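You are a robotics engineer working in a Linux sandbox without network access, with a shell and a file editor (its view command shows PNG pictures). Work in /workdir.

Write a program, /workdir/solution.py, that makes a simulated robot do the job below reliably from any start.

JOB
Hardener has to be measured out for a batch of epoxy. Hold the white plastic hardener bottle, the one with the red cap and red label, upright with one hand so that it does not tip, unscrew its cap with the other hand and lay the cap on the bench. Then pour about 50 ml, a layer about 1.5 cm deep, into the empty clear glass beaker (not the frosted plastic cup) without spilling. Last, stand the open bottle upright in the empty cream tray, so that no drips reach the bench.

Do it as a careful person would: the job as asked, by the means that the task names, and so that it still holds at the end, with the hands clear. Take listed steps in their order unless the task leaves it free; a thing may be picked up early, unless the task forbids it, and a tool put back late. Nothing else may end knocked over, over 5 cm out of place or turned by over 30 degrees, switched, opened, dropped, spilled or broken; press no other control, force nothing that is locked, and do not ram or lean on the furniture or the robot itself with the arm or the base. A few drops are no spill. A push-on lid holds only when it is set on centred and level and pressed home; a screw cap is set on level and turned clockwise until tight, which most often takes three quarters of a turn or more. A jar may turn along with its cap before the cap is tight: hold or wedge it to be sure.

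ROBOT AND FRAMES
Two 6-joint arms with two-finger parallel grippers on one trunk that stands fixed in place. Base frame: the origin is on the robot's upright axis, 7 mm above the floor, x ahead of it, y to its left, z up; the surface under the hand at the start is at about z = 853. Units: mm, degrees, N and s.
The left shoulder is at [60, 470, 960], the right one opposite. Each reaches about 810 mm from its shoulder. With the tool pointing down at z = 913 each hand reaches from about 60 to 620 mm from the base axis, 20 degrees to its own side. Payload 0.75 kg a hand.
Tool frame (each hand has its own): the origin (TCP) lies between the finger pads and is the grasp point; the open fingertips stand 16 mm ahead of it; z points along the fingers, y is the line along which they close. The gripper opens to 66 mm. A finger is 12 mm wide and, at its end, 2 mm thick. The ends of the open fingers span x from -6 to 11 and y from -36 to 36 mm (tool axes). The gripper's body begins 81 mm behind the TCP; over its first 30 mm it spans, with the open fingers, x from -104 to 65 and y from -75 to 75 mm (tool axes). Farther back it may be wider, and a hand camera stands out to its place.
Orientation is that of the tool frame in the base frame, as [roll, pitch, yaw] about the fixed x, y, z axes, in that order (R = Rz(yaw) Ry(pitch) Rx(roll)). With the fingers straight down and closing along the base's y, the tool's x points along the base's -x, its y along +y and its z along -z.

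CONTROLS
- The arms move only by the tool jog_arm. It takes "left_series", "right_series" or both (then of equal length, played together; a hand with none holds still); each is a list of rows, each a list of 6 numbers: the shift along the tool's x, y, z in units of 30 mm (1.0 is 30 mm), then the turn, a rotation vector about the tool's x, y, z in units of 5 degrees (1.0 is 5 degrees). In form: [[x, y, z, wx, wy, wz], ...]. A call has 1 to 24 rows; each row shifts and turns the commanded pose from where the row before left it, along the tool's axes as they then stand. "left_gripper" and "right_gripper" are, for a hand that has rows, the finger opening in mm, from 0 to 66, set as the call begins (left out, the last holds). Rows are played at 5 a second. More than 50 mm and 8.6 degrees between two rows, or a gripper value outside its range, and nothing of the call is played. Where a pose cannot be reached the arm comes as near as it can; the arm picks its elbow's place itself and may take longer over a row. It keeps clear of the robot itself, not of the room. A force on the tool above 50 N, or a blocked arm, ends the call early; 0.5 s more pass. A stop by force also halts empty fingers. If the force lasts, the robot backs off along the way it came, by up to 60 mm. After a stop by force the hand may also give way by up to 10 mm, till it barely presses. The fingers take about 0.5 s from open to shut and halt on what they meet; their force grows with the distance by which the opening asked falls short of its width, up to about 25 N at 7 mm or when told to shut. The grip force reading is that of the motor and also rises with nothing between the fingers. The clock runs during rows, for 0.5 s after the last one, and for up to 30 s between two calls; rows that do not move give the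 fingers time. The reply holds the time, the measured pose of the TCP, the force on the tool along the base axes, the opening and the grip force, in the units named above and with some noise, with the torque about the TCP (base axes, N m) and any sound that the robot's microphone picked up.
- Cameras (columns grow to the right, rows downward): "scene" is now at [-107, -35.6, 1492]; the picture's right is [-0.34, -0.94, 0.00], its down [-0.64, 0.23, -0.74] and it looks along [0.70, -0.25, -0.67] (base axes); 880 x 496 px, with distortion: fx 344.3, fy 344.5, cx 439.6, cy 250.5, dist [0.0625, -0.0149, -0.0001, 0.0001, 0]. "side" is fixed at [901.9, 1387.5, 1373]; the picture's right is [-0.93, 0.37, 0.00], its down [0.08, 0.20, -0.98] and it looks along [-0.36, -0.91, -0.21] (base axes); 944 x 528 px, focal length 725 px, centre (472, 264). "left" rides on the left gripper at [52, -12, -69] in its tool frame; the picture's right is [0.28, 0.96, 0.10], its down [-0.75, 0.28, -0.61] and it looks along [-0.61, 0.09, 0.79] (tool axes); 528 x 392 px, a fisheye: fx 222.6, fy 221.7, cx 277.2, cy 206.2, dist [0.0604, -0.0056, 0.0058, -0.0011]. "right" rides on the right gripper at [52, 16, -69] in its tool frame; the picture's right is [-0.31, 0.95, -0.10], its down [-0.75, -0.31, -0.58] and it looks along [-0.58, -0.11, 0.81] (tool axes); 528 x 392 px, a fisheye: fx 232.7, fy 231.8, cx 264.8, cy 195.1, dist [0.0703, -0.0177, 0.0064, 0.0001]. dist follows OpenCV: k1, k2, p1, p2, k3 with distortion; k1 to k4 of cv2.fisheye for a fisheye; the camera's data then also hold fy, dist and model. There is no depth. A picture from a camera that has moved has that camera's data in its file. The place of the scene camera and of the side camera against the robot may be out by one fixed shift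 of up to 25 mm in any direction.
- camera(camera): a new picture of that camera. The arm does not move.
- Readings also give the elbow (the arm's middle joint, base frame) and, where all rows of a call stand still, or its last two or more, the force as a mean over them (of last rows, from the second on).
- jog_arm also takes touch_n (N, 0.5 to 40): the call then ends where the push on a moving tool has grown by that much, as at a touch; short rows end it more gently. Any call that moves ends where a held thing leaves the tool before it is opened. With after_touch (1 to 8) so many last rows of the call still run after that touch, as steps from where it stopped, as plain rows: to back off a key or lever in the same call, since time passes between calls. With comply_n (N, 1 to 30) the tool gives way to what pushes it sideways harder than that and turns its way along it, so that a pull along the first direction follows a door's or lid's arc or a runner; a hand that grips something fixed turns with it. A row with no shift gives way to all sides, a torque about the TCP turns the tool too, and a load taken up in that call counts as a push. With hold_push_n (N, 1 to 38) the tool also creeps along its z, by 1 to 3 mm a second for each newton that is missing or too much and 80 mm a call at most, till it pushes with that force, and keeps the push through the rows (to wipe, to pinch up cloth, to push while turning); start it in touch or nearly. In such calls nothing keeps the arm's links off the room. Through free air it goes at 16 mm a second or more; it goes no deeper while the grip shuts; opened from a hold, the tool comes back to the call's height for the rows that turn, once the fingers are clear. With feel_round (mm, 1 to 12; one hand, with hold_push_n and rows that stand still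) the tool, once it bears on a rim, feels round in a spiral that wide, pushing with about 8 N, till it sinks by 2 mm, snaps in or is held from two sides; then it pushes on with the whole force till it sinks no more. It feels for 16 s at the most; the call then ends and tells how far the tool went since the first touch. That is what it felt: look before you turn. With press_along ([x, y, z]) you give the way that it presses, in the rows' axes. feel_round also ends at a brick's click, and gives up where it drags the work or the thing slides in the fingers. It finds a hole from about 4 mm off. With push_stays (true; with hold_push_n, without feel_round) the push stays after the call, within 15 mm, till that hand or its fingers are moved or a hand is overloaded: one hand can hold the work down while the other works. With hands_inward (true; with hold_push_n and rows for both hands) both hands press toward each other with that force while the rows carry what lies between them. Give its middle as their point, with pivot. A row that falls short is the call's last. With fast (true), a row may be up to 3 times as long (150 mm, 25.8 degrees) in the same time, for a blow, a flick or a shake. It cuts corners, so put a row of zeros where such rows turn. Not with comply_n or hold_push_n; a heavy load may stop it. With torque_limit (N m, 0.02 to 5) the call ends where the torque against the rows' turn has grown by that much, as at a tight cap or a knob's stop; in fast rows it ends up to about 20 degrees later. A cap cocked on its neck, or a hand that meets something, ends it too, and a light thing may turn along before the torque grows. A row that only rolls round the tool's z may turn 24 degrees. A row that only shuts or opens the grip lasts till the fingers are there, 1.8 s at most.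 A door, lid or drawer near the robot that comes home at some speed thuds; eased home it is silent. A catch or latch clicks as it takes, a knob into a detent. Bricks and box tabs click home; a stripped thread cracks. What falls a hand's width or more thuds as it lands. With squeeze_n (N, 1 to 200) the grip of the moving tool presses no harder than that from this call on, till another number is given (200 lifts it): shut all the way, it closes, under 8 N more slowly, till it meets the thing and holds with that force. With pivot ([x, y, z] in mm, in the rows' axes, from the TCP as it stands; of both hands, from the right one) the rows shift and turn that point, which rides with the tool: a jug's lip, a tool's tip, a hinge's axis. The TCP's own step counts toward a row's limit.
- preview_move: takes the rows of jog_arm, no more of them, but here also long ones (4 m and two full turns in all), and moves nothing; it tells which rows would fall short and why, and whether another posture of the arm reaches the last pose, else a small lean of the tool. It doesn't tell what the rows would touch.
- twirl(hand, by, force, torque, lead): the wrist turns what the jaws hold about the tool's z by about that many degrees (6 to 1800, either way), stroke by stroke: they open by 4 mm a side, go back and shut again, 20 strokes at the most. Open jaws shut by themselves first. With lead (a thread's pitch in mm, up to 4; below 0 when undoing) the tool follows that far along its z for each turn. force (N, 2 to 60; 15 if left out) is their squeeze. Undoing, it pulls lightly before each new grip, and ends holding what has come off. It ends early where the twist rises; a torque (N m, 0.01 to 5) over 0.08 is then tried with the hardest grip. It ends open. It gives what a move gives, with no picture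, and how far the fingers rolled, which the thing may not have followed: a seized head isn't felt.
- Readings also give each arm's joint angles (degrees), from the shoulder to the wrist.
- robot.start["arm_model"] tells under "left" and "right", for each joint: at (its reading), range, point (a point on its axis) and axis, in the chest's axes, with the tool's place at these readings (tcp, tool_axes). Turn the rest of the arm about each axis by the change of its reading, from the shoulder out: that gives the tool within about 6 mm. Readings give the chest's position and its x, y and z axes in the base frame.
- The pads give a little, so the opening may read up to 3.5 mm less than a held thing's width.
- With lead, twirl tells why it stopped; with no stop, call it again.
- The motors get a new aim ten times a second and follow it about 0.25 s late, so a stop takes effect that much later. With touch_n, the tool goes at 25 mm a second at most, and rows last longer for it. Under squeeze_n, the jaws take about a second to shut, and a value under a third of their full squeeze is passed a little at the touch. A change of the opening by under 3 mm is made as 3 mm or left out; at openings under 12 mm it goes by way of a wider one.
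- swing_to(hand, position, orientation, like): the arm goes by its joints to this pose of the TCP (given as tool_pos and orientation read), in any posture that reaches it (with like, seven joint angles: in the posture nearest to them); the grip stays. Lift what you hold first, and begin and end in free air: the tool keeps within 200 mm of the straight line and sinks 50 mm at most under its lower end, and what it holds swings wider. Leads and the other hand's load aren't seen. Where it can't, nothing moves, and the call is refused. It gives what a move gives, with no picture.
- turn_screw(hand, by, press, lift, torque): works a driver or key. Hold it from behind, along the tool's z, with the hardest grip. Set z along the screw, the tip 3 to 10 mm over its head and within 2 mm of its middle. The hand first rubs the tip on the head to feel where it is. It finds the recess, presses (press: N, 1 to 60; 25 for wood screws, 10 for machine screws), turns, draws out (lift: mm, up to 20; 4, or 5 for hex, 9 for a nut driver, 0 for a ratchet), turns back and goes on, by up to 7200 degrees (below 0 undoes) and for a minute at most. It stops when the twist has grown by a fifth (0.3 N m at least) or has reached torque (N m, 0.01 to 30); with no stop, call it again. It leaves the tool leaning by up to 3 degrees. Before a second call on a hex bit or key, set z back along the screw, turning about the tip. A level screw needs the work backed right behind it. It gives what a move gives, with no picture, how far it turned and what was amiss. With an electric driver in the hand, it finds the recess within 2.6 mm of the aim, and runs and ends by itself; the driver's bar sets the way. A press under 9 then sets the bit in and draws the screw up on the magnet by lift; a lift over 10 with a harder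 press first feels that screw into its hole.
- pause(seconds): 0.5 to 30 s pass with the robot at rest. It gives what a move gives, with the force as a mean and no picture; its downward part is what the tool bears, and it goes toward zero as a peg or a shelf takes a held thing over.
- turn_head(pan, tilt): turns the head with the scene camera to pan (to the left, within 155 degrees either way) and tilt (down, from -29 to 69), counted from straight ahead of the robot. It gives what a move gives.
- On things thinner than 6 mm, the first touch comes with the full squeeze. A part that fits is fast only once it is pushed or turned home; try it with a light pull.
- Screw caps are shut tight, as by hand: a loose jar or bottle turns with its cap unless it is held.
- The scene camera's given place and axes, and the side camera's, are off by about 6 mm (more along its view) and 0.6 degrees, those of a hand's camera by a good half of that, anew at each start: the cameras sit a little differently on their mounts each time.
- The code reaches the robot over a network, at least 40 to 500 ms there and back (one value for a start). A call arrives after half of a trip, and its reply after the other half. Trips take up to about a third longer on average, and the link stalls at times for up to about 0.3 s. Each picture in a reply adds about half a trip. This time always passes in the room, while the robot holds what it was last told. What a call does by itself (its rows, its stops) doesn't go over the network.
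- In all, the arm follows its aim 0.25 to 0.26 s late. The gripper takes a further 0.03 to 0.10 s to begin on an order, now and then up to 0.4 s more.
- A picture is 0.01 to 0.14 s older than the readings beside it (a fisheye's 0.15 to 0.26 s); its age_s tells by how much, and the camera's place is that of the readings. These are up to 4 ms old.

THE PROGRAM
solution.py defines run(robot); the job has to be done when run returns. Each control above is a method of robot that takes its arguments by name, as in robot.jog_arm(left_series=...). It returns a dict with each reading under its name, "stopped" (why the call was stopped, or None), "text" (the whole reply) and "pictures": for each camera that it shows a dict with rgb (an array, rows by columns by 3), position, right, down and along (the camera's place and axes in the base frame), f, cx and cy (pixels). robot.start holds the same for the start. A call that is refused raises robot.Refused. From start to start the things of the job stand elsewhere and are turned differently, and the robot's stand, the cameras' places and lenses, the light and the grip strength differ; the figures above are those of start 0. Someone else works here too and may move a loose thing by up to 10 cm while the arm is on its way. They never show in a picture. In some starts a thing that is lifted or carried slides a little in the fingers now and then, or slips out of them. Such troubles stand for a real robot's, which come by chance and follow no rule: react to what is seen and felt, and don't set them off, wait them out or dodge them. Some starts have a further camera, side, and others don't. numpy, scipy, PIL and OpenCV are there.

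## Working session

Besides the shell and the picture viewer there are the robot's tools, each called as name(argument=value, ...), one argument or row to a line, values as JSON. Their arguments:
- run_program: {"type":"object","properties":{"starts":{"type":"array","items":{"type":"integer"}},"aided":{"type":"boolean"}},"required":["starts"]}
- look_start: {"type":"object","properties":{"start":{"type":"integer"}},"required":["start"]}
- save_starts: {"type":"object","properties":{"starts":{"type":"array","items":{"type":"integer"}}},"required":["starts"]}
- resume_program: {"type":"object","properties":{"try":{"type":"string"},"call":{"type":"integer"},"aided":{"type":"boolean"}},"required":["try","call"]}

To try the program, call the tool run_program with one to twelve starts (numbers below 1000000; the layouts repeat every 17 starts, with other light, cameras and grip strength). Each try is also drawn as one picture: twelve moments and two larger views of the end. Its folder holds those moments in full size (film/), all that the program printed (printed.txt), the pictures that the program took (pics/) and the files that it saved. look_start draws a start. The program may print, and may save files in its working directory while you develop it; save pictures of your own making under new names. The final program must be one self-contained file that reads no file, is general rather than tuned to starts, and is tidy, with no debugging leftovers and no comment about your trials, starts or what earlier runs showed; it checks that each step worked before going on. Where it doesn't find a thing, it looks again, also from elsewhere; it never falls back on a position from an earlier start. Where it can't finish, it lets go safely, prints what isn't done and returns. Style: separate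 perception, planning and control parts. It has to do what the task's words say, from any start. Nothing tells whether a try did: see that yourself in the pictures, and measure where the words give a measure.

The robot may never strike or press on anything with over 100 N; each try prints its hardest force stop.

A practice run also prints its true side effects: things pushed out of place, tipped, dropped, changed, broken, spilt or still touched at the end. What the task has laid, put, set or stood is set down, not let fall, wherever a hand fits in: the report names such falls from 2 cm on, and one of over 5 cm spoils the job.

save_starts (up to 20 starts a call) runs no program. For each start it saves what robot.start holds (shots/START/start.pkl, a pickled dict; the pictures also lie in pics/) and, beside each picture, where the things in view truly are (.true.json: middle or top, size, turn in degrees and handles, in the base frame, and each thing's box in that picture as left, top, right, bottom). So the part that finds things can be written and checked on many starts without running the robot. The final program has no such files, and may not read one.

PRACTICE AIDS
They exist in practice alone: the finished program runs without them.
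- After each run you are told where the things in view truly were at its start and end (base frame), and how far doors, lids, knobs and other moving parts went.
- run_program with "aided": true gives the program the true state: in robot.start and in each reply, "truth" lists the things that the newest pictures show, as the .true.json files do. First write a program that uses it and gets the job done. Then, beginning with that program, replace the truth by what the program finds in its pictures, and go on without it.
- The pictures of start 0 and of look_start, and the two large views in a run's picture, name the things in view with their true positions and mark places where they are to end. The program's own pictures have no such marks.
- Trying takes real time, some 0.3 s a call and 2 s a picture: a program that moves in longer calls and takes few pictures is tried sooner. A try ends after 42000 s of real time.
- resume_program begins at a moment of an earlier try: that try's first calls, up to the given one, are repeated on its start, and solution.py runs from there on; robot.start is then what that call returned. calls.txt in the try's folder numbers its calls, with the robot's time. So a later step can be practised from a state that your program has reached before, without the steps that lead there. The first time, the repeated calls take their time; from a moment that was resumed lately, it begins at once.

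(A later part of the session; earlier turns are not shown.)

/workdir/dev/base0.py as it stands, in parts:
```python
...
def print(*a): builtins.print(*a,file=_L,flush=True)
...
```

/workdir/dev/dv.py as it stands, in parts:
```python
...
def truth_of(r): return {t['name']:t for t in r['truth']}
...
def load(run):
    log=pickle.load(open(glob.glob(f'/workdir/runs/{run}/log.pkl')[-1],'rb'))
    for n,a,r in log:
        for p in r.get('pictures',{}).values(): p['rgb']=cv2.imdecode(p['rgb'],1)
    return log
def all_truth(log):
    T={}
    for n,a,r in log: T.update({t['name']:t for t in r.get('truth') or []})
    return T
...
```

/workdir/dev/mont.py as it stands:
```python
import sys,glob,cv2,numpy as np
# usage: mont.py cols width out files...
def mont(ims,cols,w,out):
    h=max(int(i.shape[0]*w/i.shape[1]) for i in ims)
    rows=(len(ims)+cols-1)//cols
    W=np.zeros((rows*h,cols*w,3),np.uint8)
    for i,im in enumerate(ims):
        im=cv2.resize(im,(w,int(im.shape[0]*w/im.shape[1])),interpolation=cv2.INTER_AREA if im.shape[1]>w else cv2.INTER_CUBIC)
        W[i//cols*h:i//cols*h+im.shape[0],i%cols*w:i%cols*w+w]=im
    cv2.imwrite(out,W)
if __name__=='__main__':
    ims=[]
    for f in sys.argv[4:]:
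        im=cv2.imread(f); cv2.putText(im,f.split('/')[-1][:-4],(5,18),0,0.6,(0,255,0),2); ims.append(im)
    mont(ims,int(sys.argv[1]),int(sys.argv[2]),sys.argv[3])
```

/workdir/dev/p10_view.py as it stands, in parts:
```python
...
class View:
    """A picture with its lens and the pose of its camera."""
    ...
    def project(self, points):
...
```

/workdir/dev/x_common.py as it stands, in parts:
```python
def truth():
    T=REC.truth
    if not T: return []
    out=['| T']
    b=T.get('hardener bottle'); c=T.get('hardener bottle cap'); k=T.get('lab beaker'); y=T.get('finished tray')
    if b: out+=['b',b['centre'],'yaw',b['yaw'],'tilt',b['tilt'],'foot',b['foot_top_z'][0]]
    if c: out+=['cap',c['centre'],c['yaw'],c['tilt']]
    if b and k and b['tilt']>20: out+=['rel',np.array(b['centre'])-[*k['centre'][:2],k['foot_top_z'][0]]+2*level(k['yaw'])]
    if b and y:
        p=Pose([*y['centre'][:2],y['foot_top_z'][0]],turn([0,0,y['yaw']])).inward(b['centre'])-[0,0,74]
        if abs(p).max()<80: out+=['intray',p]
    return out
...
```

```bash
cd /workdir; cat > dev/lg <<'E'
#!/bin/bash
grep -v "track \|search\|  down\|gauge\|^SAG\|  dose\|  settle" /workdir/runs/$1/dev.txt | sed 's/\.0\b//g; s/  */ /g; s/, / /g' | cut -c1-${2:-170}
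E
chmod +x dev/lg; dev/lg 011_start51 | sed -n '/^test lift/,$p'
```

```text
test lift [ 1.7 1.6 14.4] [-0. 0. 0.] 34.3 | T b [364 -131 927] yaw 24 tilt 0 foot 853 cap [366 -129 1013] -157 1
 plan to lay the cap down 1.6
 plan to carry the cap 4.6
cap down | T b [364 -131 927] yaw 24 tilt 0 foot 853 cap [363 -291 861] -157 1
# STATE 78 t=117.3
 plan to the beaker 6.9
 plan to watch the beaker 4.6
 STOP 80 jog_arm stopped in row 16 (left hand): the held thing left the tool; the commanded pose is now the measured one
 SOUND 80 thud
SETBACK 81 the left hand was stopped: stopped in row 16 (left hand): the held thing left the tool; the commanded pose is now the measured one | T b [381 -147 927] yaw 28 
 plan to the beaker 6
 plan to watch the beaker 4.6
 inspect 0.07 [-1.7 -0.4 -8. ] [-57. -0.3 -5.4] steps [ 1.2 -0.6 -1.5 0. 1.3 0.2]
carried [ 398.1 202.2 1084.5] [-3.6 3.3 9.9] [-56.4 -9.8 134. -63.8 -46.8 50.7] | T b [381 -147 927] yaw 28 tilt 0 foot 853 cap [363 -290 861] -157 0
 learn right 0.62 moved [-2.5 3.2 -0.1] [-0.2 -0.2 0.1] chi 2
 learn left 0 moved [-6.4 9.3 -3.9] [ 1.5 -0.5 0.2] chi 4.1
GAUGE 98
SETBACK 101 something on the bench has been moved | T b [381 -147 927] yaw 28 tilt 0 foot 853 cap [363 -290 861] -157 0
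 plan to the beaker 6.1
 plan to watch the beaker 4.6
 inspect 0.07 [-4.4 -0.8 -9.3] [-57. 0.5 -6. ] steps [ 0.5 -1.2 -2.1 0. 0.9 -0.6]
carried [ 402.5 198.5 1074.8] [ 0.8 -0.5 0.3] [-55.9 -7.8 133.8 -62.1 -46.9 49.2] | T b [381 -147 927] yaw 28 tilt 0 foot 853 cap [363 -290 861] -157 0
 learn right 0.66 moved [-0.3 -0.1 0.3] [ 0. 0. -0.1] chi 1.5
 learn left 0 moved [-1.5 8.5 -4.4] [-1.2 0.9 0.2] chi 3.6
GAUGE 118
 inspect 0.06 [-12.4 -0.3 -4.1] [-56.8 -0. -7.8] steps [-1.6 -0.5 0.1 0. 0.1 -0.1]
 learn left 0.19 moved [ 7.1 -3.7 7.1] [ 0. -0.1 -0.1] chi 2.7
aim [-2.6 0.6 21.5] rel [ 30.8 72.1 157.1] | T b [381 -147 927] yaw 28 tilt 0 foot 853 cap [363 -290 861] -157 0
 inspect 0.05 [-8.6 -0.5 -5.2] [-56.7 0.1 -8.5] steps [-0.6 -0.8 -0.3 0. -0.3 -0.2]
 learn left 0.15 moved [ 5.3 -5. 3.4] [0. 0. 0.1] chi 2.1
aim [ 0.1 1.7 -0.5] rel [ 33.4 73.1 135. ] | T b [381 -147 927] yaw 28 tilt 0 foot 853 cap [363 -290 861] -157 0
POURED 0 98.32084160158882
POURED 0 100.32084160158882
POURED 0 98.32084160158882
# STATE 210 t=238.2
 plan to the tray 16.5
 inspect 0.14 [-2.9 1.2 -9.3] [-56.9 -1. -7. ] steps [ 0.8 1.9 -2. 0. 0.5 0.9]
carried [550.4 90.2 975.3] [ -3.7 1.6 -12.7] [-39.1 28.6 103.2 -2.3 -33.9 3.5] | T b [381 -147 927] yaw 28 tilt 0 foot 853 cap [363 -290 861] -157 0
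 learn left 0.17 moved [-1.5 16.9 -1.3] [-0.4 -0.3 0.3] chi 4.4
SETBACK 231 the left hand met no surface | T b [381 -147 927] yaw 28 tilt 0 foot 853 cap [363 -290 861] -157 0
 plan to the beaker 22.8
 plan to watch the beaker 4.6
 inspect 0.07 [-3.2 -0.2 -9.8] [-57. -0.5 -5.6] steps [ 0.8 -0.2 -2.2 0. 1.2 0.4]
carried [ 400.6 199.2 1086.2] [-1.1 0.2 11.7] [-56.4 -9. 133.3 -63.2 -47.5 49.8] | T b [381 -147 927] yaw 28 tilt 0 foot 853 cap [363 -290 861] -157 0
 learn right 0.61 moved [-1. 2. -0.3] [-0.1 -0.3 -0.8] chi 2.5
 learn left 0 moved [-5. 8.4 -8.1] [ 0. -0.3 -0.5] chi 3.7
GAUGE 244
 inspect 0.05 [-6.4 0.2 -3.7] [-56.6 -0.2 -8.8] steps [-0.1 0.2 0.3 0. -0.4 0. ]
 learn left 0.17 moved [2.6 2.3 3. ] [ 0.4 -0.4 -0.3] chi 1.3
aim [-0.2 0.4 21.7] rel [ 33.1 71.9 157.2] | T b [381 -147 927] yaw 28 tilt 0 foot 853 cap [363 -290 861] -157 0
 inspect 0.05 [-8.5 -0.4 -4.5] [-56.5 0. -9.5] steps [-0.6 -0.6 0.1 0. -0.8 -0.2]
 learn left 0.16 moved [ 0.9 -3.8 -3.9] [-0.1 -0.3 -0.5] chi 1.7
aim [ 0.9 0.9 -0.6] rel [ 34.2 72.4 135. ] | T b [381 -147 927] yaw 28 tilt 0 foot 853 cap [363 -290 861] -157 0
SETBACK 260 the beaker is not where it stood | T b [381 -147 927] yaw 28 tilt 0 foot 853 cap [363 -290 861] -157 0
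```

View /workdir/runs/011_start51/film.png

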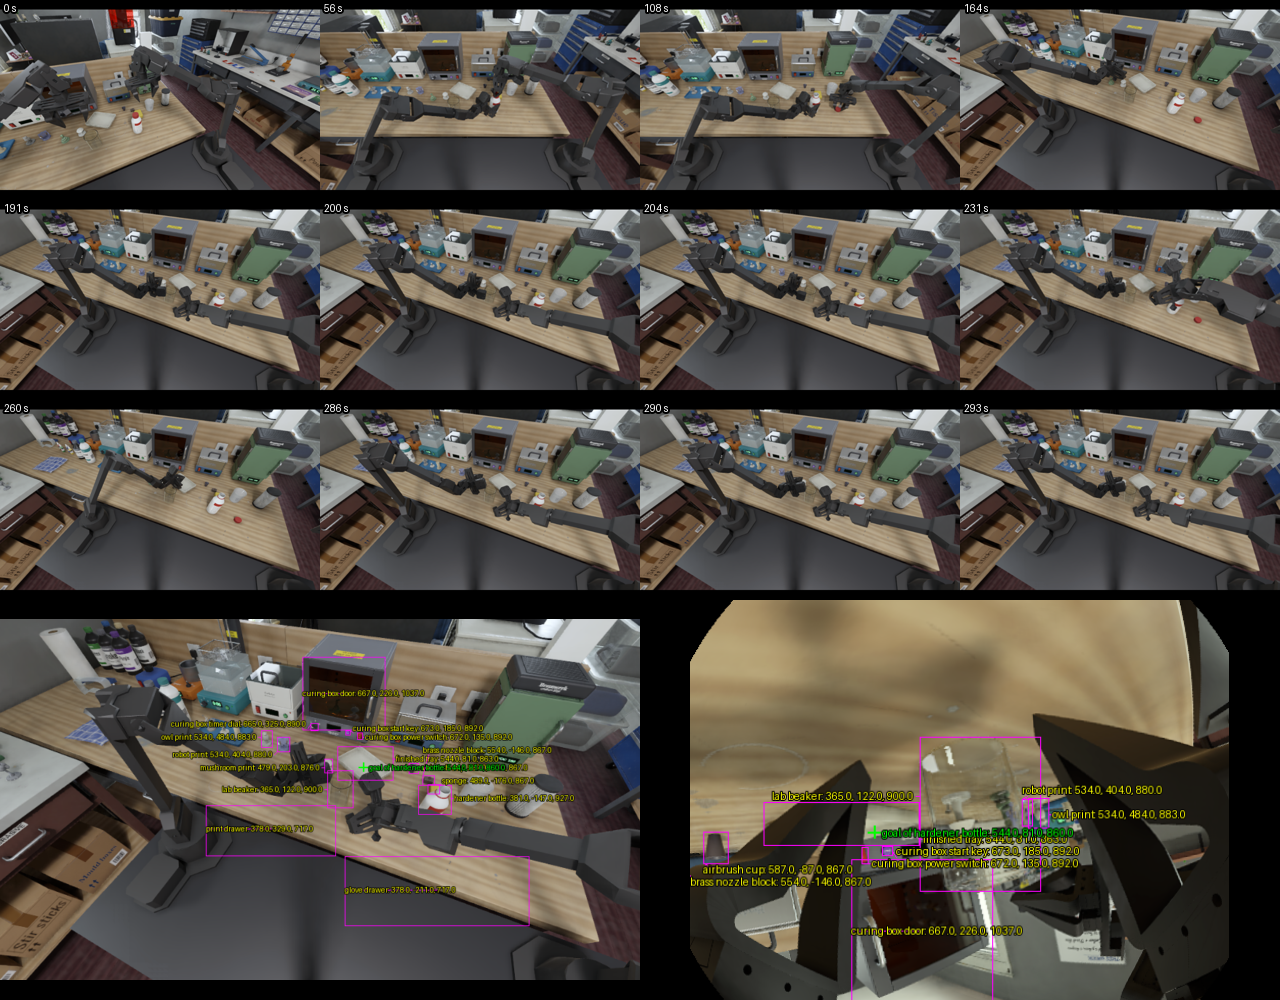

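```bash
cd /workdir/dev; cat > v2.py <<'E'
from dv import *
log=pickle.load(open(glob.glob(f'/workdir/runs/{sys.argv[1]}/log.pkl')[-1],'rb'))
h=sys.argv[4] if len(sys.argv)>4 else 'left'
for i in range(int(sys.argv[2]),int(sys.argv[3])+1):
    n,a,r=log[i]; T=truth_of(r) if r.get('truth') else {}
    b=T.get('hardener bottle'); c=T.get('hardener bottle cap')
    d={k:(len(v) if 'series' in k else v) for k,v in a.items() if k not in('position','orientation','like')}
    print(i,n,*[f'{k[:7]}={v}' for k,v in d.items()],*([r['time_s'],np.array(r[h+'_tool_pos']),r[h+'_gripper_width'],r[h+'_grip_force']] if 'time_s' in r else []),*(['b',np.int32(b['centre']),b['tilt']] if b else []),*(['c',np.int32(c['centre']),c['yaw'],c['tilt']] if c else []),(r.get('stopped') or '')[:70],r.get('sound') or '')
E
python3 v2.py 011_start51 78 84; cd ..; grep -h "STOP\|SOUND\|SETBACK" runs/011_start{45,46,47,48,49,50,52}/dev.txt | cut -c1-130; dev/lg 011_start46 | sed -n '/^held/,$p' | head -50
```

```text
78 swing_to hand=right 117.3 [ 367.8 -130.6  934.9] 55.4 27.7 b [ 364 -131  927] 0 c [ 363 -290  861] -157.0 0  
79 camera camera=scene b [ 364 -131  927] 0 c [ 363 -290  861] -157.0 0  
80 jog_arm left_se=16 122.7 [ 373.2 -131.1 1039.8] 0.0 25.0 b [ 381 -147  927] 0 c [ 363 -290  861] -157.0 0 stopped in row 16 (left hand): the held thing left the tool; the comma 
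81 camera camera=scene b [ 381 -147  927] 0 c [ 363 -290  861] -157.0 0  
82 camera camera=scene b [ 381 -147  927] 0 c [ 363 -290  861] -157.0 0  
83 jog_arm left_se=2 126.9 [ 373.2 -131.2 1039.9] 0.0 25.3 b [ 381 -147  927] 0 c [ 363 -290  861] -157.0 0  
84 jog_arm left_se=24 132.3 [ 393.1  204.3 1073.2] 0.0 26.0 b [ 381 -147  927] 0 c [ 363 -290  861] -157.0 0  
SETBACK 117 the beaker is not where it stood | T b [499.0, 210.0, 988.0] yaw -163.0 tilt 52 foot 916.0 cap [441.0, -293.0, 874.0] 
SETBACK 102 the cap is not loose yet | T b [353.0, -128.0, 925.0] yaw 90.0 tilt 0 foot 851.0 cap [353.0, -129.0, 999.0] -91.0 0
  STOP 124 jog_arm stopped in row 6 (right hand): the held thing left the tool; the commanded pose is now the measured one
SETBACK 125 the right hand was stopped: stopped in row 6 (right hand): the held thing left the tool; the commanded pose is now the
SETBACK 136 the right hand does not see the bottle where it stood | T b [340.0, -125.0, 925.0] yaw 107.0 tilt 2 foot 850.0 cap [33
SETBACK 147 the right hand does not see the bottle where it stood | T b [340.0, -125.0, 925.0] yaw 107.0 tilt 2 foot 850.0 cap [33
SETBACK 109 the beaker is not where it stood | T b [416.0, 188.0, 991.0] yaw -157.0 tilt 53 foot 913.0 cap [332.0, -353.0, 875.0] 
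SETBACK 184 the tray is not to be seen | T b [588.0, 148.0, 969.0] yaw -16.0 tilt 5 foot 892.0 cap [392.0, -268.0, 860.0] 168.0 0 
SETBACK 197 the tray is not to be seen | T b [590.0, 146.0, 988.0] yaw -16.0 tilt 4 foot 912.0 cap [392.0, -268.0, 860.0] 168.0 0 
SETBACK 210 the tray is not to be seen | T b [590.0, 146.0, 975.0] yaw -17.0 tilt 4 foot 898.0 cap [392.0, -268.0, 860.0] 168.0 0 
SETBACK 223 the tray is not to be seen | T b [589.0, 147.0, 989.0] yaw -16.0 tilt 4 foot 912.0 cap [392.0, -268.0, 860.0] 168.0 0 
SETBACK 106 the beaker is not where it stood | T b [417.0, 229.0, 987.0] yaw -49.0 tilt 55 foot 910.0 cap [359.0, -280.0, 864.0] 9
SETBACK 141 something on the bench has been moved | T b [462.0, 155.0, 984.0] yaw -119.0 tilt 57 foot 909.0 cap [359.0, -280.0, 86
held 55.4 | T b [353 -128 925] yaw 90 tilt 0 foot 851 cap [354 -128 994] 90 0
# STATE 64 t=88.1
 plan to the cap 3.6
 learn right 0.59 moved [ 0.1 0.7 -0.3] [0.3 0.4 0.3] chi 1.1
 learn right 0.62 moved [-0. 0.8 -0.8] [-0. -0.2 -0.2] chi 1.3
 learn right 0.71 moved [ 0.1 -0.1 -0.4] [0.1 0. 0. ] chi 1.2
 learn right 0.7 moved [-0.1 0.1 0.3] [ 0.1 -0. -0. ] chi 1
stroke 34.3 | T b [353 -127 925] yaw 90 tilt 0 foot 851 cap [353 -127 995] 179 0
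stroke 33.7 | T b [353 -128 925] yaw 90 tilt 0 foot 851 cap [353 -128 996] -92 0
stroke 34.3 | T b [353 -128 925] yaw 90 tilt 0 foot 851 cap [353 -128 997] -2 0
stroke 33.7 | T b [353 -128 925] yaw 90 tilt 0 foot 851 cap [353 -128 997] 88 0
stroke 34.3 | T b [353 -128 925] yaw 90 tilt 0 foot 851 cap [353 -129 997] 178 0
stroke 33.7 | T b [353 -128 925] yaw 90 tilt 0 foot 851 cap [353 -129 997] -91 0
test lift [-0.5 -0.6 7.6] [ 0. 0. -0.] 33.7 | T b [353 -128 925] yaw 90 tilt 0 foot 851 cap [352 -129 1005] -91 1
SETBACK 102 the cap is not loose yet | T b [353 -128 925] yaw 90 tilt 0 foot 851 cap [353 -129 999] -91 0
 plan to the cap 3.8
 learn right 0.55 moved [ 0.4 -0. 0.2] [-0.2 0.1 0.1] chi 0.7
 learn right 0.56 moved [-0.4 1.2 -1.1] [ 0.1 -0.5 -0.1] chi 1.6
 learn right 0.58 moved [ 0. -0.1 0.5] [-0.1 0.1 0. ] chi 1.2
 learn right 0.55 moved [-0.6 -1.1 -1.2] [ 0.5 -0.1 -0. ] chi 1.6
 STOP 124 jog_arm stopped in row 6 (right hand): the held thing left the tool; the commanded pose is now the measured one
SETBACK 125 the right hand was stopped: stopped in row 6 (right hand): the held thing left the tool; the commanded pose is now the measured one | T b [340 -125 926] yaw 1
 plan to the cap 4.6
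 learn right 0.34 moved [1. 0.6 3.8] [-0.6 0.6 0. ] chi 0.7
 learn right 0.15 moved [4. 0.8 0.7] [ 0.3 -1.2 -0. ] chi 2.6
SETBACK 136 the right hand does not see the bottle where it stood | T b [340 -125 925] yaw 107 tilt 2 foot 850 cap [337 -125 998] -101 2
 plan to the cap 4.5
 learn right 0.34 moved [-0.2 -0.3 -0.2] [0. 0. 0.1] chi 0.6
 learn right 0.15 moved [4.5 2. 0.3] [-0.1 -1.5 -0.1] chi 3
SETBACK 147 the right hand does not see the bottle where it stood | T b [340 -125 925] yaw 107 tilt 2 foot 850 cap [337 -125 998] -101 2
```

```bash
cd /workdir/dev; python3 v2.py 011_start46 98 104 right;  python3 v2.py 011_start46 119 127 right; python3 v2.py 011_start46 121 125 left; grep -B3 -A3 "^test lift" ../runs/011_start46/dev.txt | grep SAG; cd ..; python3 dev/mont.py 3 528 /tmp/a.png $(ls runs/011_start46/pics/*_right.png | tail -7 | head -6)
```

```text
98 jog_arm right_s=4 right_g=0.0 squeeze=200 138.2 [ 353.3 -130.  1003.7] 33.7 32.6 b [ 353 -128  925] 0 c [ 354 -128  997] 180.0 0  
99 jog_arm right_s=6 140.0 [ 353.6 -130.  1003.6] 33.7 33.1 b [ 353 -128  925] 0 c [ 353 -129  997] -91.0 0  
100 jog_arm right_s=6 141.8 [ 353.1 -130.5 1011.2] 33.7 33.4 b [ 353 -128  925] 0 c [ 352 -129 1005] -91.0 1  
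101 jog_arm right_s=3 143.0 [ 353.9 -130.2 1005.8] 33.7 33.1 b [ 353 -128  925] 0 c [ 353 -129  999] -91.0 0  
102 jog_arm right_s=4 right_g=66.0 squeeze=200 145.4 [ 353.9 -130.2 1005.8] 65.8 0.1 b [ 353 -128  925] 0 c [ 353 -129  997] -97.0 0  
103 jog_arm right_s=9 147.9 [ 318.7 -165.1 1081.8] 65.8 0.0 b [ 353 -128  925] 0 c [ 353 -129  997] -97.0 0  
104 swing_to hand=right 149.7 [ 242.7 -387.3 1122.1] 65.8 0.1 b [ 353 -128  925] 0 c [ 353 -128  997] -97.0 0  
119 jog_arm right_s=2 164.8 [ 351.9 -129.8 1004.1] 65.8 0.1 b [ 353 -128  925] 0 c [ 354 -128  997] -97.0 0  
120 jog_arm right_s=2 165.9 [ 353.2 -130.5 1004. ] 65.8 0.1 b [ 353 -128  925] 0 c [ 354 -128  997] -97.0 0  
121 camera camera=right b [ 353 -128  925] 0 c [ 354 -128  997] -97.0 0  
122 jog_arm right_s=2 167.3 [ 353.7 -129.7 1007.5] 65.8 0.0 b [ 353 -128  925] 0 c [ 354 -128  997] -97.0 0  
123 jog_arm right_s=4 right_g=0.0 squeeze=200 168.9 [ 354.2 -129.5 1007.9] 34.1 32.9 b [ 354 -128  925] 0 c [ 354 -128  997] -97.0 0  
124 jog_arm right_s=6 171.5 [ 359.9 -132.2 1008.9] 0.0 23.2 b [ 340 -125  926] 2 c [ 337 -125  998] -101.0 2 stopped in row 6 (right hand): the held thing left the tool; the comma 
125 jog_arm right_s=4 right_g=66.0 squeeze=200 173.7 [ 360.  -132.  1008.9] 65.8 0.1 b [ 340 -125  926] 2 c [ 337 -125  998] -101.0 2  
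126 jog_arm right_s=9 176.1 [ 325.9 -169.9 1084.2] 65.8 0.1 b [ 340 -125  926] 2 c [ 337 -125  998] -101.0 2  
127 swing_to hand=right 178.0 [ 245.5 -384.3 1125.2] 65.8 0.0 b [ 340 -125  926] 2 c [ 337 -125  998] -101.0 2  
121 camera camera=right b [ 353 -128  925] 0 c [ 354 -128  997] -97.0 0  
122 jog_arm right_s=2 167.3 [ 366.3 -123.5  947.5] 55.4 32.2 b [ 353 -128  925] 0 c [ 354 -128  997] -97.0 0  
123 jog_arm right_s=4 right_g=0.0 squeeze=200 168.9 [ 367.2 -123.1  947.4] 55.4 31.7 b [ 354 -128  925] 0 c [ 354 -128  997] -97.0 0  
124 jog_arm right_s=6 171.5 [ 356.8 -128.7  947.4] 53.2 32.4 b [ 340 -125  926] 2 c [ 337 -125  998] -101.0 2 stopped in row 6 (right hand): the held thing left the tool; the comma 
125 jog_arm right_s=4 right_g=66.0 squeeze=200 173.7 [ 356.8 -128.7  947.4] 53.2 32.6 b [ 340 -125  926] 2 c [ 337 -125  998] -101.0 2  
SAG right 1 6 48.96 18.61 74.15 0.53 88.18 -116.77 -0.06 -2.25 -1.07 -0.0 0.52 0.14 -1.0 -1.0 -1.0 -1.0 1.0 -1.0 0.0 -0.12 -2.5 0.0 2.62 -0.01 33.7
SAG right 1 3 48.96 18.54 75.29 0.41 86.71 -116.26 0.01 -2.16 -0.12 -0.05 -0.07 0.31 -1.0 -1.0 1.0 -1.0 -1.0 1.0 0.07 0.01 1.43 -0.17 -1.76 0.27 33.7
SAG right 1 9 49.6 8.26 75.39 0.18 96.44 -115.68 -0.08 -1.97 0.04 0.09 0.29 -0.04 1.0 -1.0 1.0 -1.0 1.0 1.0 0.25 -10.0 5.74 -0.0 9.85 0.2 65.8
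```

View /tmp/a.png

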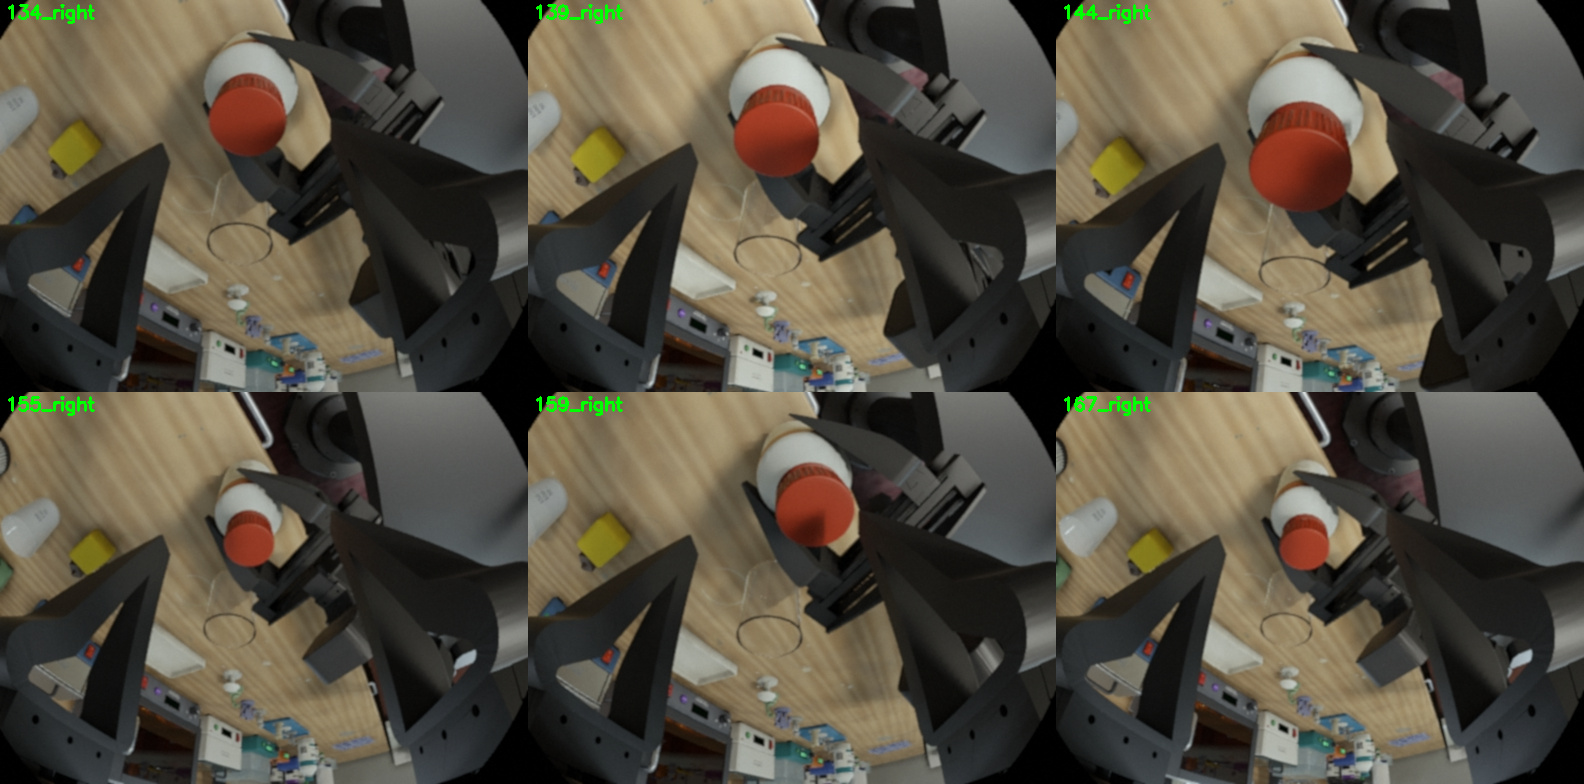

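```bash
cd /workdir/dev; python3 - <<'E'
from dv import *
log=pickle.load(open('/workdir/runs/011_start46/log.pkl','rb'))
for i in (98,99,122,123,124,125):
    n,a,r=log[i]; print(i,np.array(r['right_joint angles']),np.array(r['right_force']),np.array(r['left_force']),np.array(r['left_joint angles']), np.array(r['right_wrist_torque']))
print(log[124][1]); print(log[124][2]['text'][:400])
E
ls ../runs/011_start46/film; sed -n 120,127p ../runs/011_start46/calls.txt | cut -c1-150
```

```text
98 [ 49.   18.5   0.   75.7   0.5  86.5 -27.3] [4.6 6.2 7. ] [-5.3  9.7  4.3] [ 66.6  37.8   0.   87.4  31.1 -26.4 -25.8] [-0.3  0.4  0. ]
99 [  49.    18.5    0.    75.7    0.3   86.4 -116.5] [1.8 1.  4. ] [-6.2  9.7  2.9] [ 66.7  37.8   0.   87.4  31.  -26.4 -26. ] [-0.2  0.3 -0. ]
122 [ 48.9  18.8   0.   74.5   0.7  87.6 -27.3] [-10.8 -14.1  -7.6] [-4.8 10.   3.3] [ 66.6  37.8   0.   87.4  31.1 -26.4 -25.7] [ 0.4 -0.2 -0. ]
123 [ 48.9  18.9   0.   74.4   0.6  87.6 -27.3] [2.1 0.9 4.7] [-5.3 10.1  3.1] [ 66.6  37.8   0.   87.4  31.1 -26.4 -25.8] [-0.3  0.5 -0. ]
124 [  48.5   18.9    0.    74.2   -0.2   87.3 -117.1] [7.6 8.3 6.4] [-0.7 -0.3 -1.7] [ 67.5  37.8   0.   87.3  30.4 -26.4 -25.9] [-0.3  0.4 -0. ]
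125 [  48.5   18.9    0.    74.2   -0.2   87.3 -117.1] [9.  8.7 6.1] [-0.9  0.7 -2.2] [ 67.5  37.8   0.   87.3  30.4 -26.4 -25.9] [-0.3  0.3  0. ]
{'right_series': [[0, 0, -0.004166666666666667, 0, 0, -3.0], [0, 0, -0.004166666666666667, 0, 0, -3.0], [0, 0, -0.004166666666666667, 0, 0, -3.0], [0, 0, -0.004166666666666667, 0, 0, -3.0], [0, 0, -0.004166666666666667, 0, 0, -3.0], [0, 0, -0.004166666666666667, 0, 0, -3.0]]}
time_s: 171.5
left_tool_pos: [356.8, -128.7, 947.4]
left_orientation: [175.7, 78.4, 121.4]
left_force: [-0.7, -0.3, -1.7]
left_wrist_torque: [-0.19, -0.17, 0.17]
left_gripper_width: 53.2
left_grip_force: 32.4
left_joint angles: [67.5, 37.8, 0.0, 87.3, 30.4, -26.4, -25.9]
left_elbow: [148.0, 257.1, 1160.1]
right_tool_pos: [359.9, -132.2, 1008.9]
right_orientation: [179.6, 0.0, -14.4]
right_force: [
00_0s.png
01_16s.png
02_37s.png
03_54s.png
04_65s.png
05_82s.png
06_96s.png
07_124s.png
08_145s.png
09_161s.png
10_191s.png
11_201s.png
120 165.9 s jog_arm
121 166.0 s camera
122 167.3 s jog_arm
123 168.9 s jog_arm
124 171.5 s jog_arm
125 173.7 s jog_arm
126 176.1 s jog_arm
127 178.0 s swing_to
```

View /workdir/runs/011_start46/film.png

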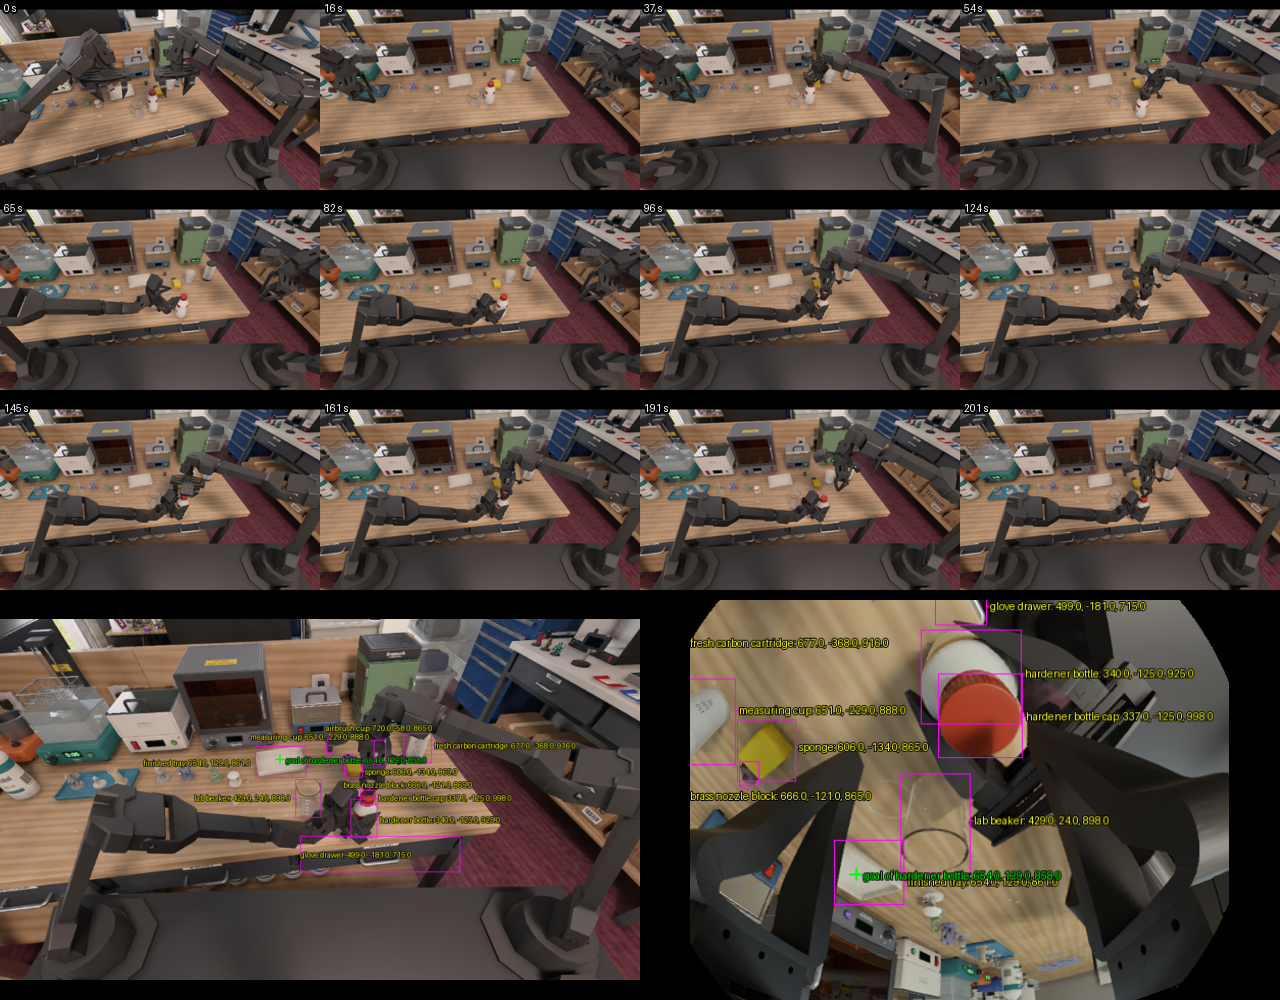

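```bash
cd /workdir; for s in 47 52; do echo == $s; sed -n '/plan to the beaker/,$p' runs/011_start$s/dev.txt | grep -v "SAG\|gauge\|  down\|dose\|track [tc]" | sed 's/\.0\b//g; s/  */ /g; s/, / /g; s/ cap \[[^]]*\] [-0-9]* [0-9]*//' | cut -c1-170 | head -52; done
```

```text
== 47
 plan to the beaker 24
 plan to watch the beaker 4.6
 inspect 0.33 [13. 0.9 -0.2] [-56.7 -0.2 -8.5] steps [ 0.1 0.5 0.3 0. 0.4 -0.8]
carried [ 417.5 165.2 1082.2] [-1.3 1.9 18.4] [-55.9 -6.7 121.7 -69.8 -37.4 59.6] | T b [414 175 1081] yaw -132 tilt 2 foot 1005
 track beaker 0.54 [-0.1 -0.1 0. ] sight 1
 learn right 0.65 moved [-5.9 4.8 5.6] [ 1. -0.5 -0.6] chi 3.3
 settle right 1 [ 0.5 -0. -0.7] [-0. 0.5 -0.5] q [60.9 22.6 96.7 -0. 18.7 4.8]
 learn left 0.31 moved [1.7 3.2 6.9] [0.5 0.7 0.1] chi 1.3
 settle left 0 [-0.3 -0.1 0.2] [-0.4 -0.1 0.2] q [-56.9 1.9 128.9 -55.1 -44.4 84.5]
GAUGE 97
 track doubt beaker 0.43 [-0.1 0.1] sight 1
 search beaker [(0.4 [511 183 873] False) (0.28 [444 8 873] False) (0.28 [443 8 873] False) (0.29 [515 145 873] False) (0.43 [392 111 873] False)]
 track doubt tray 0.74 [-0. 0.2 -0.1] sight 1
 search tray [(0.73 [543 55 873] False) (0.41 [545 44 873] False) (0.74 [544 55 873] False) (0.39 [547 44 873] False) (0.25 [548 31 873] False)]
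 inspect 0.43 [13.1 1.7 -0.2] [-56.7 1.1 -8.2] steps [ 0. 1.6 0. 0. 0.2 -1.3]
 learn left 0.35 moved [-0.8 2. -2.9] [ 0.1 -0.4 -0.4] chi 1.8
aim [-0.7 1.4 20.2] rel [ 30.2 71.8 144.6] | T b [418 191 1013] yaw -162 tilt 59 foot 939 rel [ 26.1 71.3 146. ]
 settle left 0 [-1.1 -1. 0.1] [ 0.3 0.1 -0.3] q [-57.3 4.9 129.8 -53. -46.1 96.1]
 track doubt beaker 0.41 [-0.1 0.1] sight 1
 search beaker [(0.43 [482 171 873] False) (0.28 [444 8 873] False) (0.29 [443 8 873] False) (0.28 [353 252 873] False) (0.27 [482 141 873] False)]
 track doubt tray 0.74 [-0. 0.2 -0.2] sight 1
 search tray [(0.74 [543 55 873] False) (0.4 [545 44 873] False) (0.73 [544 55 873] False) (0.38 [547 44 873] False) (0.25 [542 32 873] False)]
 inspect 0.4 [13. 1.6 -1. ] [-56.5 0.8 -9.6] steps [-0. -0.2 -0.4 0. -0.7 0.3]
 learn left 0.39 moved [-0.3 -0.4 1.1] [0. 0.2 0.3] chi 1.4
aim [-3.8 -0.4 1.2] rel [ 28.7 69.2 125.8] | T b [417 189 993] yaw -163 tilt 59 foot 919 rel [ 25.1 69.3 126. ]
 track doubt beaker 0.42 [-0.1 0.1] sight 1
 search beaker [(0.38 [482 171 873] False) (0.28 [444 8 873] False) (0.28 [443 8 873] False) (0.28 [353 252 873] False) (0.29 [481 141 873] False)]
SETBACK 109 the beaker is not where it stood | T b [416 188 991] yaw -157 tilt 53 foot 913 rel [ 24.1 68.3 124. ]
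 track beaker 0.53 [-0.2 -0.1 0. ] sight 0.98
 track beaker 0.53 [-0.2 -0.1 0. ] sight 0.98
 plan to the beaker 26.2
 plan to watch the beaker 4.5
 inspect 0.39 [13.3 1.9 -0.4] [-56.7 1.1 -8.4] steps [ 0. 0.4 0.3 0. 0.6 -0.3]
carried [ 442.2 148.7 1059.4] [ 0.3 3.5 -2.9] [-37.5 -2.8 122. 35.9 -18.9 -28.8] | T b [438 155 1052] yaw -161 tilt 1 foot 977
 track beaker 0.54 [-0.1 -0.1 0. ] sight 1
 learn right 0.67 moved [ 0.2 -0.4 0.9] [-0.3 0.1 0.1] chi 2.4
 settle right 1 [-0.8 0.3 -0.7] [-0.1 0.1 0. ] q [61.2 22.6 97. -0.6 18. 5.1]
 learn left 0.8 moved [ 1.8 1. -0.5] [-0.4 -0.3 -0.2] chi 1.8
 settle left 1 [-0.2 -0.5 0.2] [ 0.1 -0.1 -0.2] q [-38.2 2.5 127. 24.9 -28.2 27.6]
GAUGE 128
 track beaker 0.55 [ 0. -0. 0.] sight 1
 inspect 0.39 [12.5 2. -0.7] [-56.5 0.8 -9.7] steps [-0.2 0. -0.2 0. -0.6 0.3]
 learn left 0.68 moved [-1. 0.2 0.1] [0.1 0.2 0. ] chi 1.6
aim [-3.1 0.1 20.2] rel [ 60. 44.4 147.1] | T b [449 164 1013] yaw 167 tilt 59 foot 939 rel [ 57.1 44.3 146. ]
 settle left 0 [ 0.2 0.9 -0.8] [0.2 0.3 0.1] q [-38. 5.8 128.1 22.6 -32.1 45.2]
 track beaker 0.51 [-0.1 0.4 0. ] sight 1
 inspect 0.37 [13.4 1.8 -1.2] [-56.5 0.7 -9.7] steps [ 0.2 -0.3 -0.2 0. -0. 0.1]
 learn left 0.71 moved [-0.6 -0.4 -0. ] [ 0.2 -0. 0.2] chi 1.2
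aim [-0.1 1.5 -1.1] rel [ 62.8 45.8 125.7] | T b [452 165 992] yaw 167 tilt 59 foot 919 rel [ 60.1 45.3 125. ]
 track beaker 0.5 [-0. 0.4 0. ] sight 1
 track beaker 0.51 [-0. 0.4 0. ] sight 1
 track beaker 0.47 [-0.2 0.2 0. ] sight 1
== 52
 plan to the beaker 19.3
 plan to watch the beaker 4.4
 inspect 0.39 [ 8.6 1.1 -0.5] [-56.8 1.7 -7.5] steps [ 0.2 1.5 0.1 0. 1. -1.2]
carried [ 420.6 213. 1062.8] [-1. 3. 14.9] [-51. -11.5 129.7 -68.3 -38.1 59.7] | T b [414 224 1068] yaw -52 tilt 1 foot 994
 track beaker 0.62 [ 0. -0. 0.] sight 1
 learn right 0.72 moved [-6. 3.6 1.1] [-0. 0. -0.2] chi 3.1
 settle right 1 [-2. 0.3 -0.4] [-0.2 0.4 -0.2] q [63.6 30.6 85.5 -4.4 22.9 8. ]
 learn left 0.04 moved [-0.2 1.7 4.5] [0.4 0.7 0.1] chi 0.4
 settle left 0 [-1.5 -0.2 -1.7] [-0.5 0.2 -0.2] q [-51.7 -3.7 136.8 -54.5 -44.3 86.2]
GAUGE 94
 track beaker 0.54 [-0.3 -0.4 0. ] sight 1
 inspect 0.42 [8.2 1.6 0.3] [-56.7 1.6 -7.8] steps [-0.1 0.6 0.3 0. -0.2 0.2]
 learn left 0.55 moved [-1.4 10.6 1.4] [ 0.2 0.4 -0.4] chi 2.9
aim [-3. 9.6 21.1] rel [ 22.9 82.8 148.9] | T b [414 239 1008] yaw -47 tilt 60 foot 934 rel [ 23.2 83.6 152. ]
 settle left 0 [0.5 0.7 0.6] [ 0.3 -0.1 -0.1] q [-52.8 1.6 136.3 -52.2 -48.6 97.1]
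 track beaker 0.42 [-0.3 -0.5 0. ] sight 1
 inspect 0.44 [ 8.2 1.3 -0. ] [-56.7 1.7 -8. ] steps [ 0. -0.4 -0.1 0. -0.1 -0.1]
 learn left 0.26 moved [0.1 0.2 0.8] [ 0.3 -0.2 -0.1] chi 2.6
aim [0. 0.8 0.6] rel [ 25.9 73.9 128.4] | T b [417 231 989] yaw -46 tilt 61 foot 915 rel [ 26.2 75.6 133. ]
 track doubt beaker 0.41 [-0.1 -0.1] sight 1
 search beaker [(0.41 [398 150 852] False) (0.26 [475 225 852] False) (0.35 [448 61 852] False) (0.35 [448 61 852] False) (0.24 [351 293 852] False)]
SETBACK 106 the beaker is not where it stood | T b [417 229 987] yaw -49 tilt 55 foot 910 rel [ 26.2 73.6 131. ]
 track beaker 0.63 [0. 0. 0.] sight 0.99
 track beaker 0.64 [-0. -0. 0.] sight 0.99
 plan to the beaker 17.2
 plan to watch the beaker 4.4
 inspect 0.4 [8.2 1.1 0. ] [-56.7 1.4 -7.8] steps [ 0. -0.3 0. 0. 0.1 0.3]
carried [ 460.7 151.1 1043.7] [-1.7 0.2 -3.9] [-19.8 13.6 103. 90.6 -63.5 -64.6] | T b [451 149 1050] yaw -122 tilt 2 foot 975
 track beaker 0.65 [-0. -0. 0.] sight 1
 learn right 0.69 moved [-0. 0.7 -0.5] [-0.2 -0.1 -0. ] chi 2.5
 settle right 1 [-1.1 0.7 0.1] [-0.1 0.2 0.2] q [63.4 30.5 85.6 -3.5 22.6 6.8]
 learn left 0.64 moved [12.3 3.4 12.2] [ 0.4 -1.5 2. ] chi 4.4
 settle left 0 [ 1.7 -0.6 0.8] [-0.2 -0.4 0.3] q [-20.4 18.9 109. 84.1 -65.8 -8. ]
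GAUGE 124
 track beaker 0.64 [0.1 0.1 0. ] sight 1
 inspect 0.41 [ 8.6 0.8 -0. ] [-56.8 2. -7.5] steps [ 0.1 -0.3 -0. 0. 0.1 -0.6]
 learn left 0.29 moved [-3.6 -9.8 -8.4] [-0.3 0.8 -0.4] chi 0.8
aim [ 0.4 -1.1 21.6] rel [ 77.7 -0.1 150.5] | T b [455 145 1000] yaw -120 tilt 56 foot 924 rel [ 64.2 -10.4 144. ]
 settle left 3 [1.9 0.5 7.3] [-0.8 -0.4 0.4] q [-20.2 20.8 110.1 82.2 -66.7 10.5]
 track beaker 0.59 [3.4 1. 0. ] sight 0.92
 inspect 0.41 [ 9.2 0.8 -0.6] [-56.8 2.1 -7.3] steps [ 0.2 0.1 -0.2 0. 0.1 -0.2]
 learn left 0.34 moved [-6.4 -9.8 -8. ] [-0.6 0.6 -0.9] chi 1
aim [ -7.4 -10. -0.5] rel [ 69.8 -8.9 128. ] | T b [456 146 987] yaw -119 tilt 57 foot 912 rel [ 64.2 -9.4 131. ]
 settle left 3 [-1.4 -0.8 -3.1] [ 0.2 0.3 -0.4] q [-18.8 20.8 109.3 84.7 -66.6 9.1]
 track doubt beaker 0.24 [-0.1 0.3] sight 0.96
 search beaker [(0.49 [415 164 852] True) (0.12 [449 62 852] False) (0.11 [450 62 852] False) (0.18 [420 289 852] False) (0.14 [348 205 852] False)]
 track beaker 0.49 [13. 12.3 0. ] sight 0.96
SETBACK 141 something on the bench has been moved | T b [462 155 984] yaw -119 tilt 57 foot 909 rel [ 67.1 -5.4 129. ]
 track doubt beaker 0.09 [ 0.4 -1.8] sight 0.89
 search beaker [(0.61 [397 149 852] True) (0.3 [545 23 852] False) (0.19 [347 201 852] False) (0.17 [428 87 852] False) (0.21 [417 216 852] False)]
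 track beaker 0.61 [-17.4 -15.1 0. ] sight 0.89
 track doubt tray 0.88 [ 0.1 0. -0. ] sight 0.44
```

```bash
cd /workdir/dev; grep -h "^pre\|^held" ../runs/011_start*/dev.txt | head -0; for s in 45 46 47 48 49 50 51 52; do grep -m1 inspect ../runs/011_start$s/dev.txt | cut -c1-60; done; cat > v3.py <<'E'
from dv import *
# v3.py run cols idx...   (pictures by log index; scene pictures are cropped round the beaker)
log=load(sys.argv[1]); ims=[]
for i in map(int,sys.argv[3:]):
    while log[i][0]!='camera': i+=1
    (c,p),=log[i][2]['pictures'].items(); im=p['rgb'][...,::-1].copy()
    if c=='scene':
        k=all_truth(log[:i+1])[os.environ.get('AT','lab beaker')]['centre']; x,y=View(p).project(np.array(k)+[0,0,60]); im=cv2.resize(cv2.getRectSubPix(im,(176,131),(x,y)),(528,392),interpolation=cv2.INTER_CUBIC)
    im=(255*(im/255.)**0.75).astype(np.uint8); cv2.putText(im,f'{i} {c}',(5,18),0,0.6,(0,255,0),2); ims.append(im)
mont(ims,int(sys.argv[2]),528,'/tmp/a.png')
E
python3 - <<'E'
import pickle
log=pickle.load(open('/workdir/runs/011_start52/log.pkl','rb'))
print([(i,a['camera'][0]) for i,(n,a,r) in enumerate(log) if n=='camera' and 90<i<146])
E
python3 v3.py 011_start52 3 101 102 103 124 133 139
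```

```text
  inspect 0.44 [13.1 -0.5 -1.1] [-56.6   0.1  -8.7] steps [ 
  inspect 0.41 [11.5 -0.4 -2.4] [-56.6   0.6  -9.1] steps [-
  inspect 0.41 [12.7  0.7 -0.7] [-56.5  -1.   -9.4] steps [ 
  inspect 0.44 [ 8.7  0.3 -1. ] [-56.5   0.3  -9.4] steps [ 
  inspect 0.44 [-1.5  0.5 -2.4] [-56.4   0.6  -9.8] steps [-
  inspect 0.45 [ 9.  -0.7 -2.5] [-56.5  -0.3  -9.4] steps [-
  inspect 0.34 [-6.2  0.  -4.5] [-56.7  -0.1  -7.9] steps [-
  inspect 0.41 [ 8.   0.2 -0.3] [-56.5   0.6  -9.4] steps [-
[(92, 's'), (94, 'r'), (96, 's'), (97, 'l'), (98, 's'), (100, 's'), (101, 'l'), (102, 's'), (103, 'r'), (104, 's'), (111, 's'), (112, 's'), (115, 'l'), (117, 's'), (118, 'r'), (122, 's'), (124, 'r'), (126, 's'), (127, 'l'), (128, 's'), (133, 's'), (134, 'l'), (135, 's'), (140, 's')]
```

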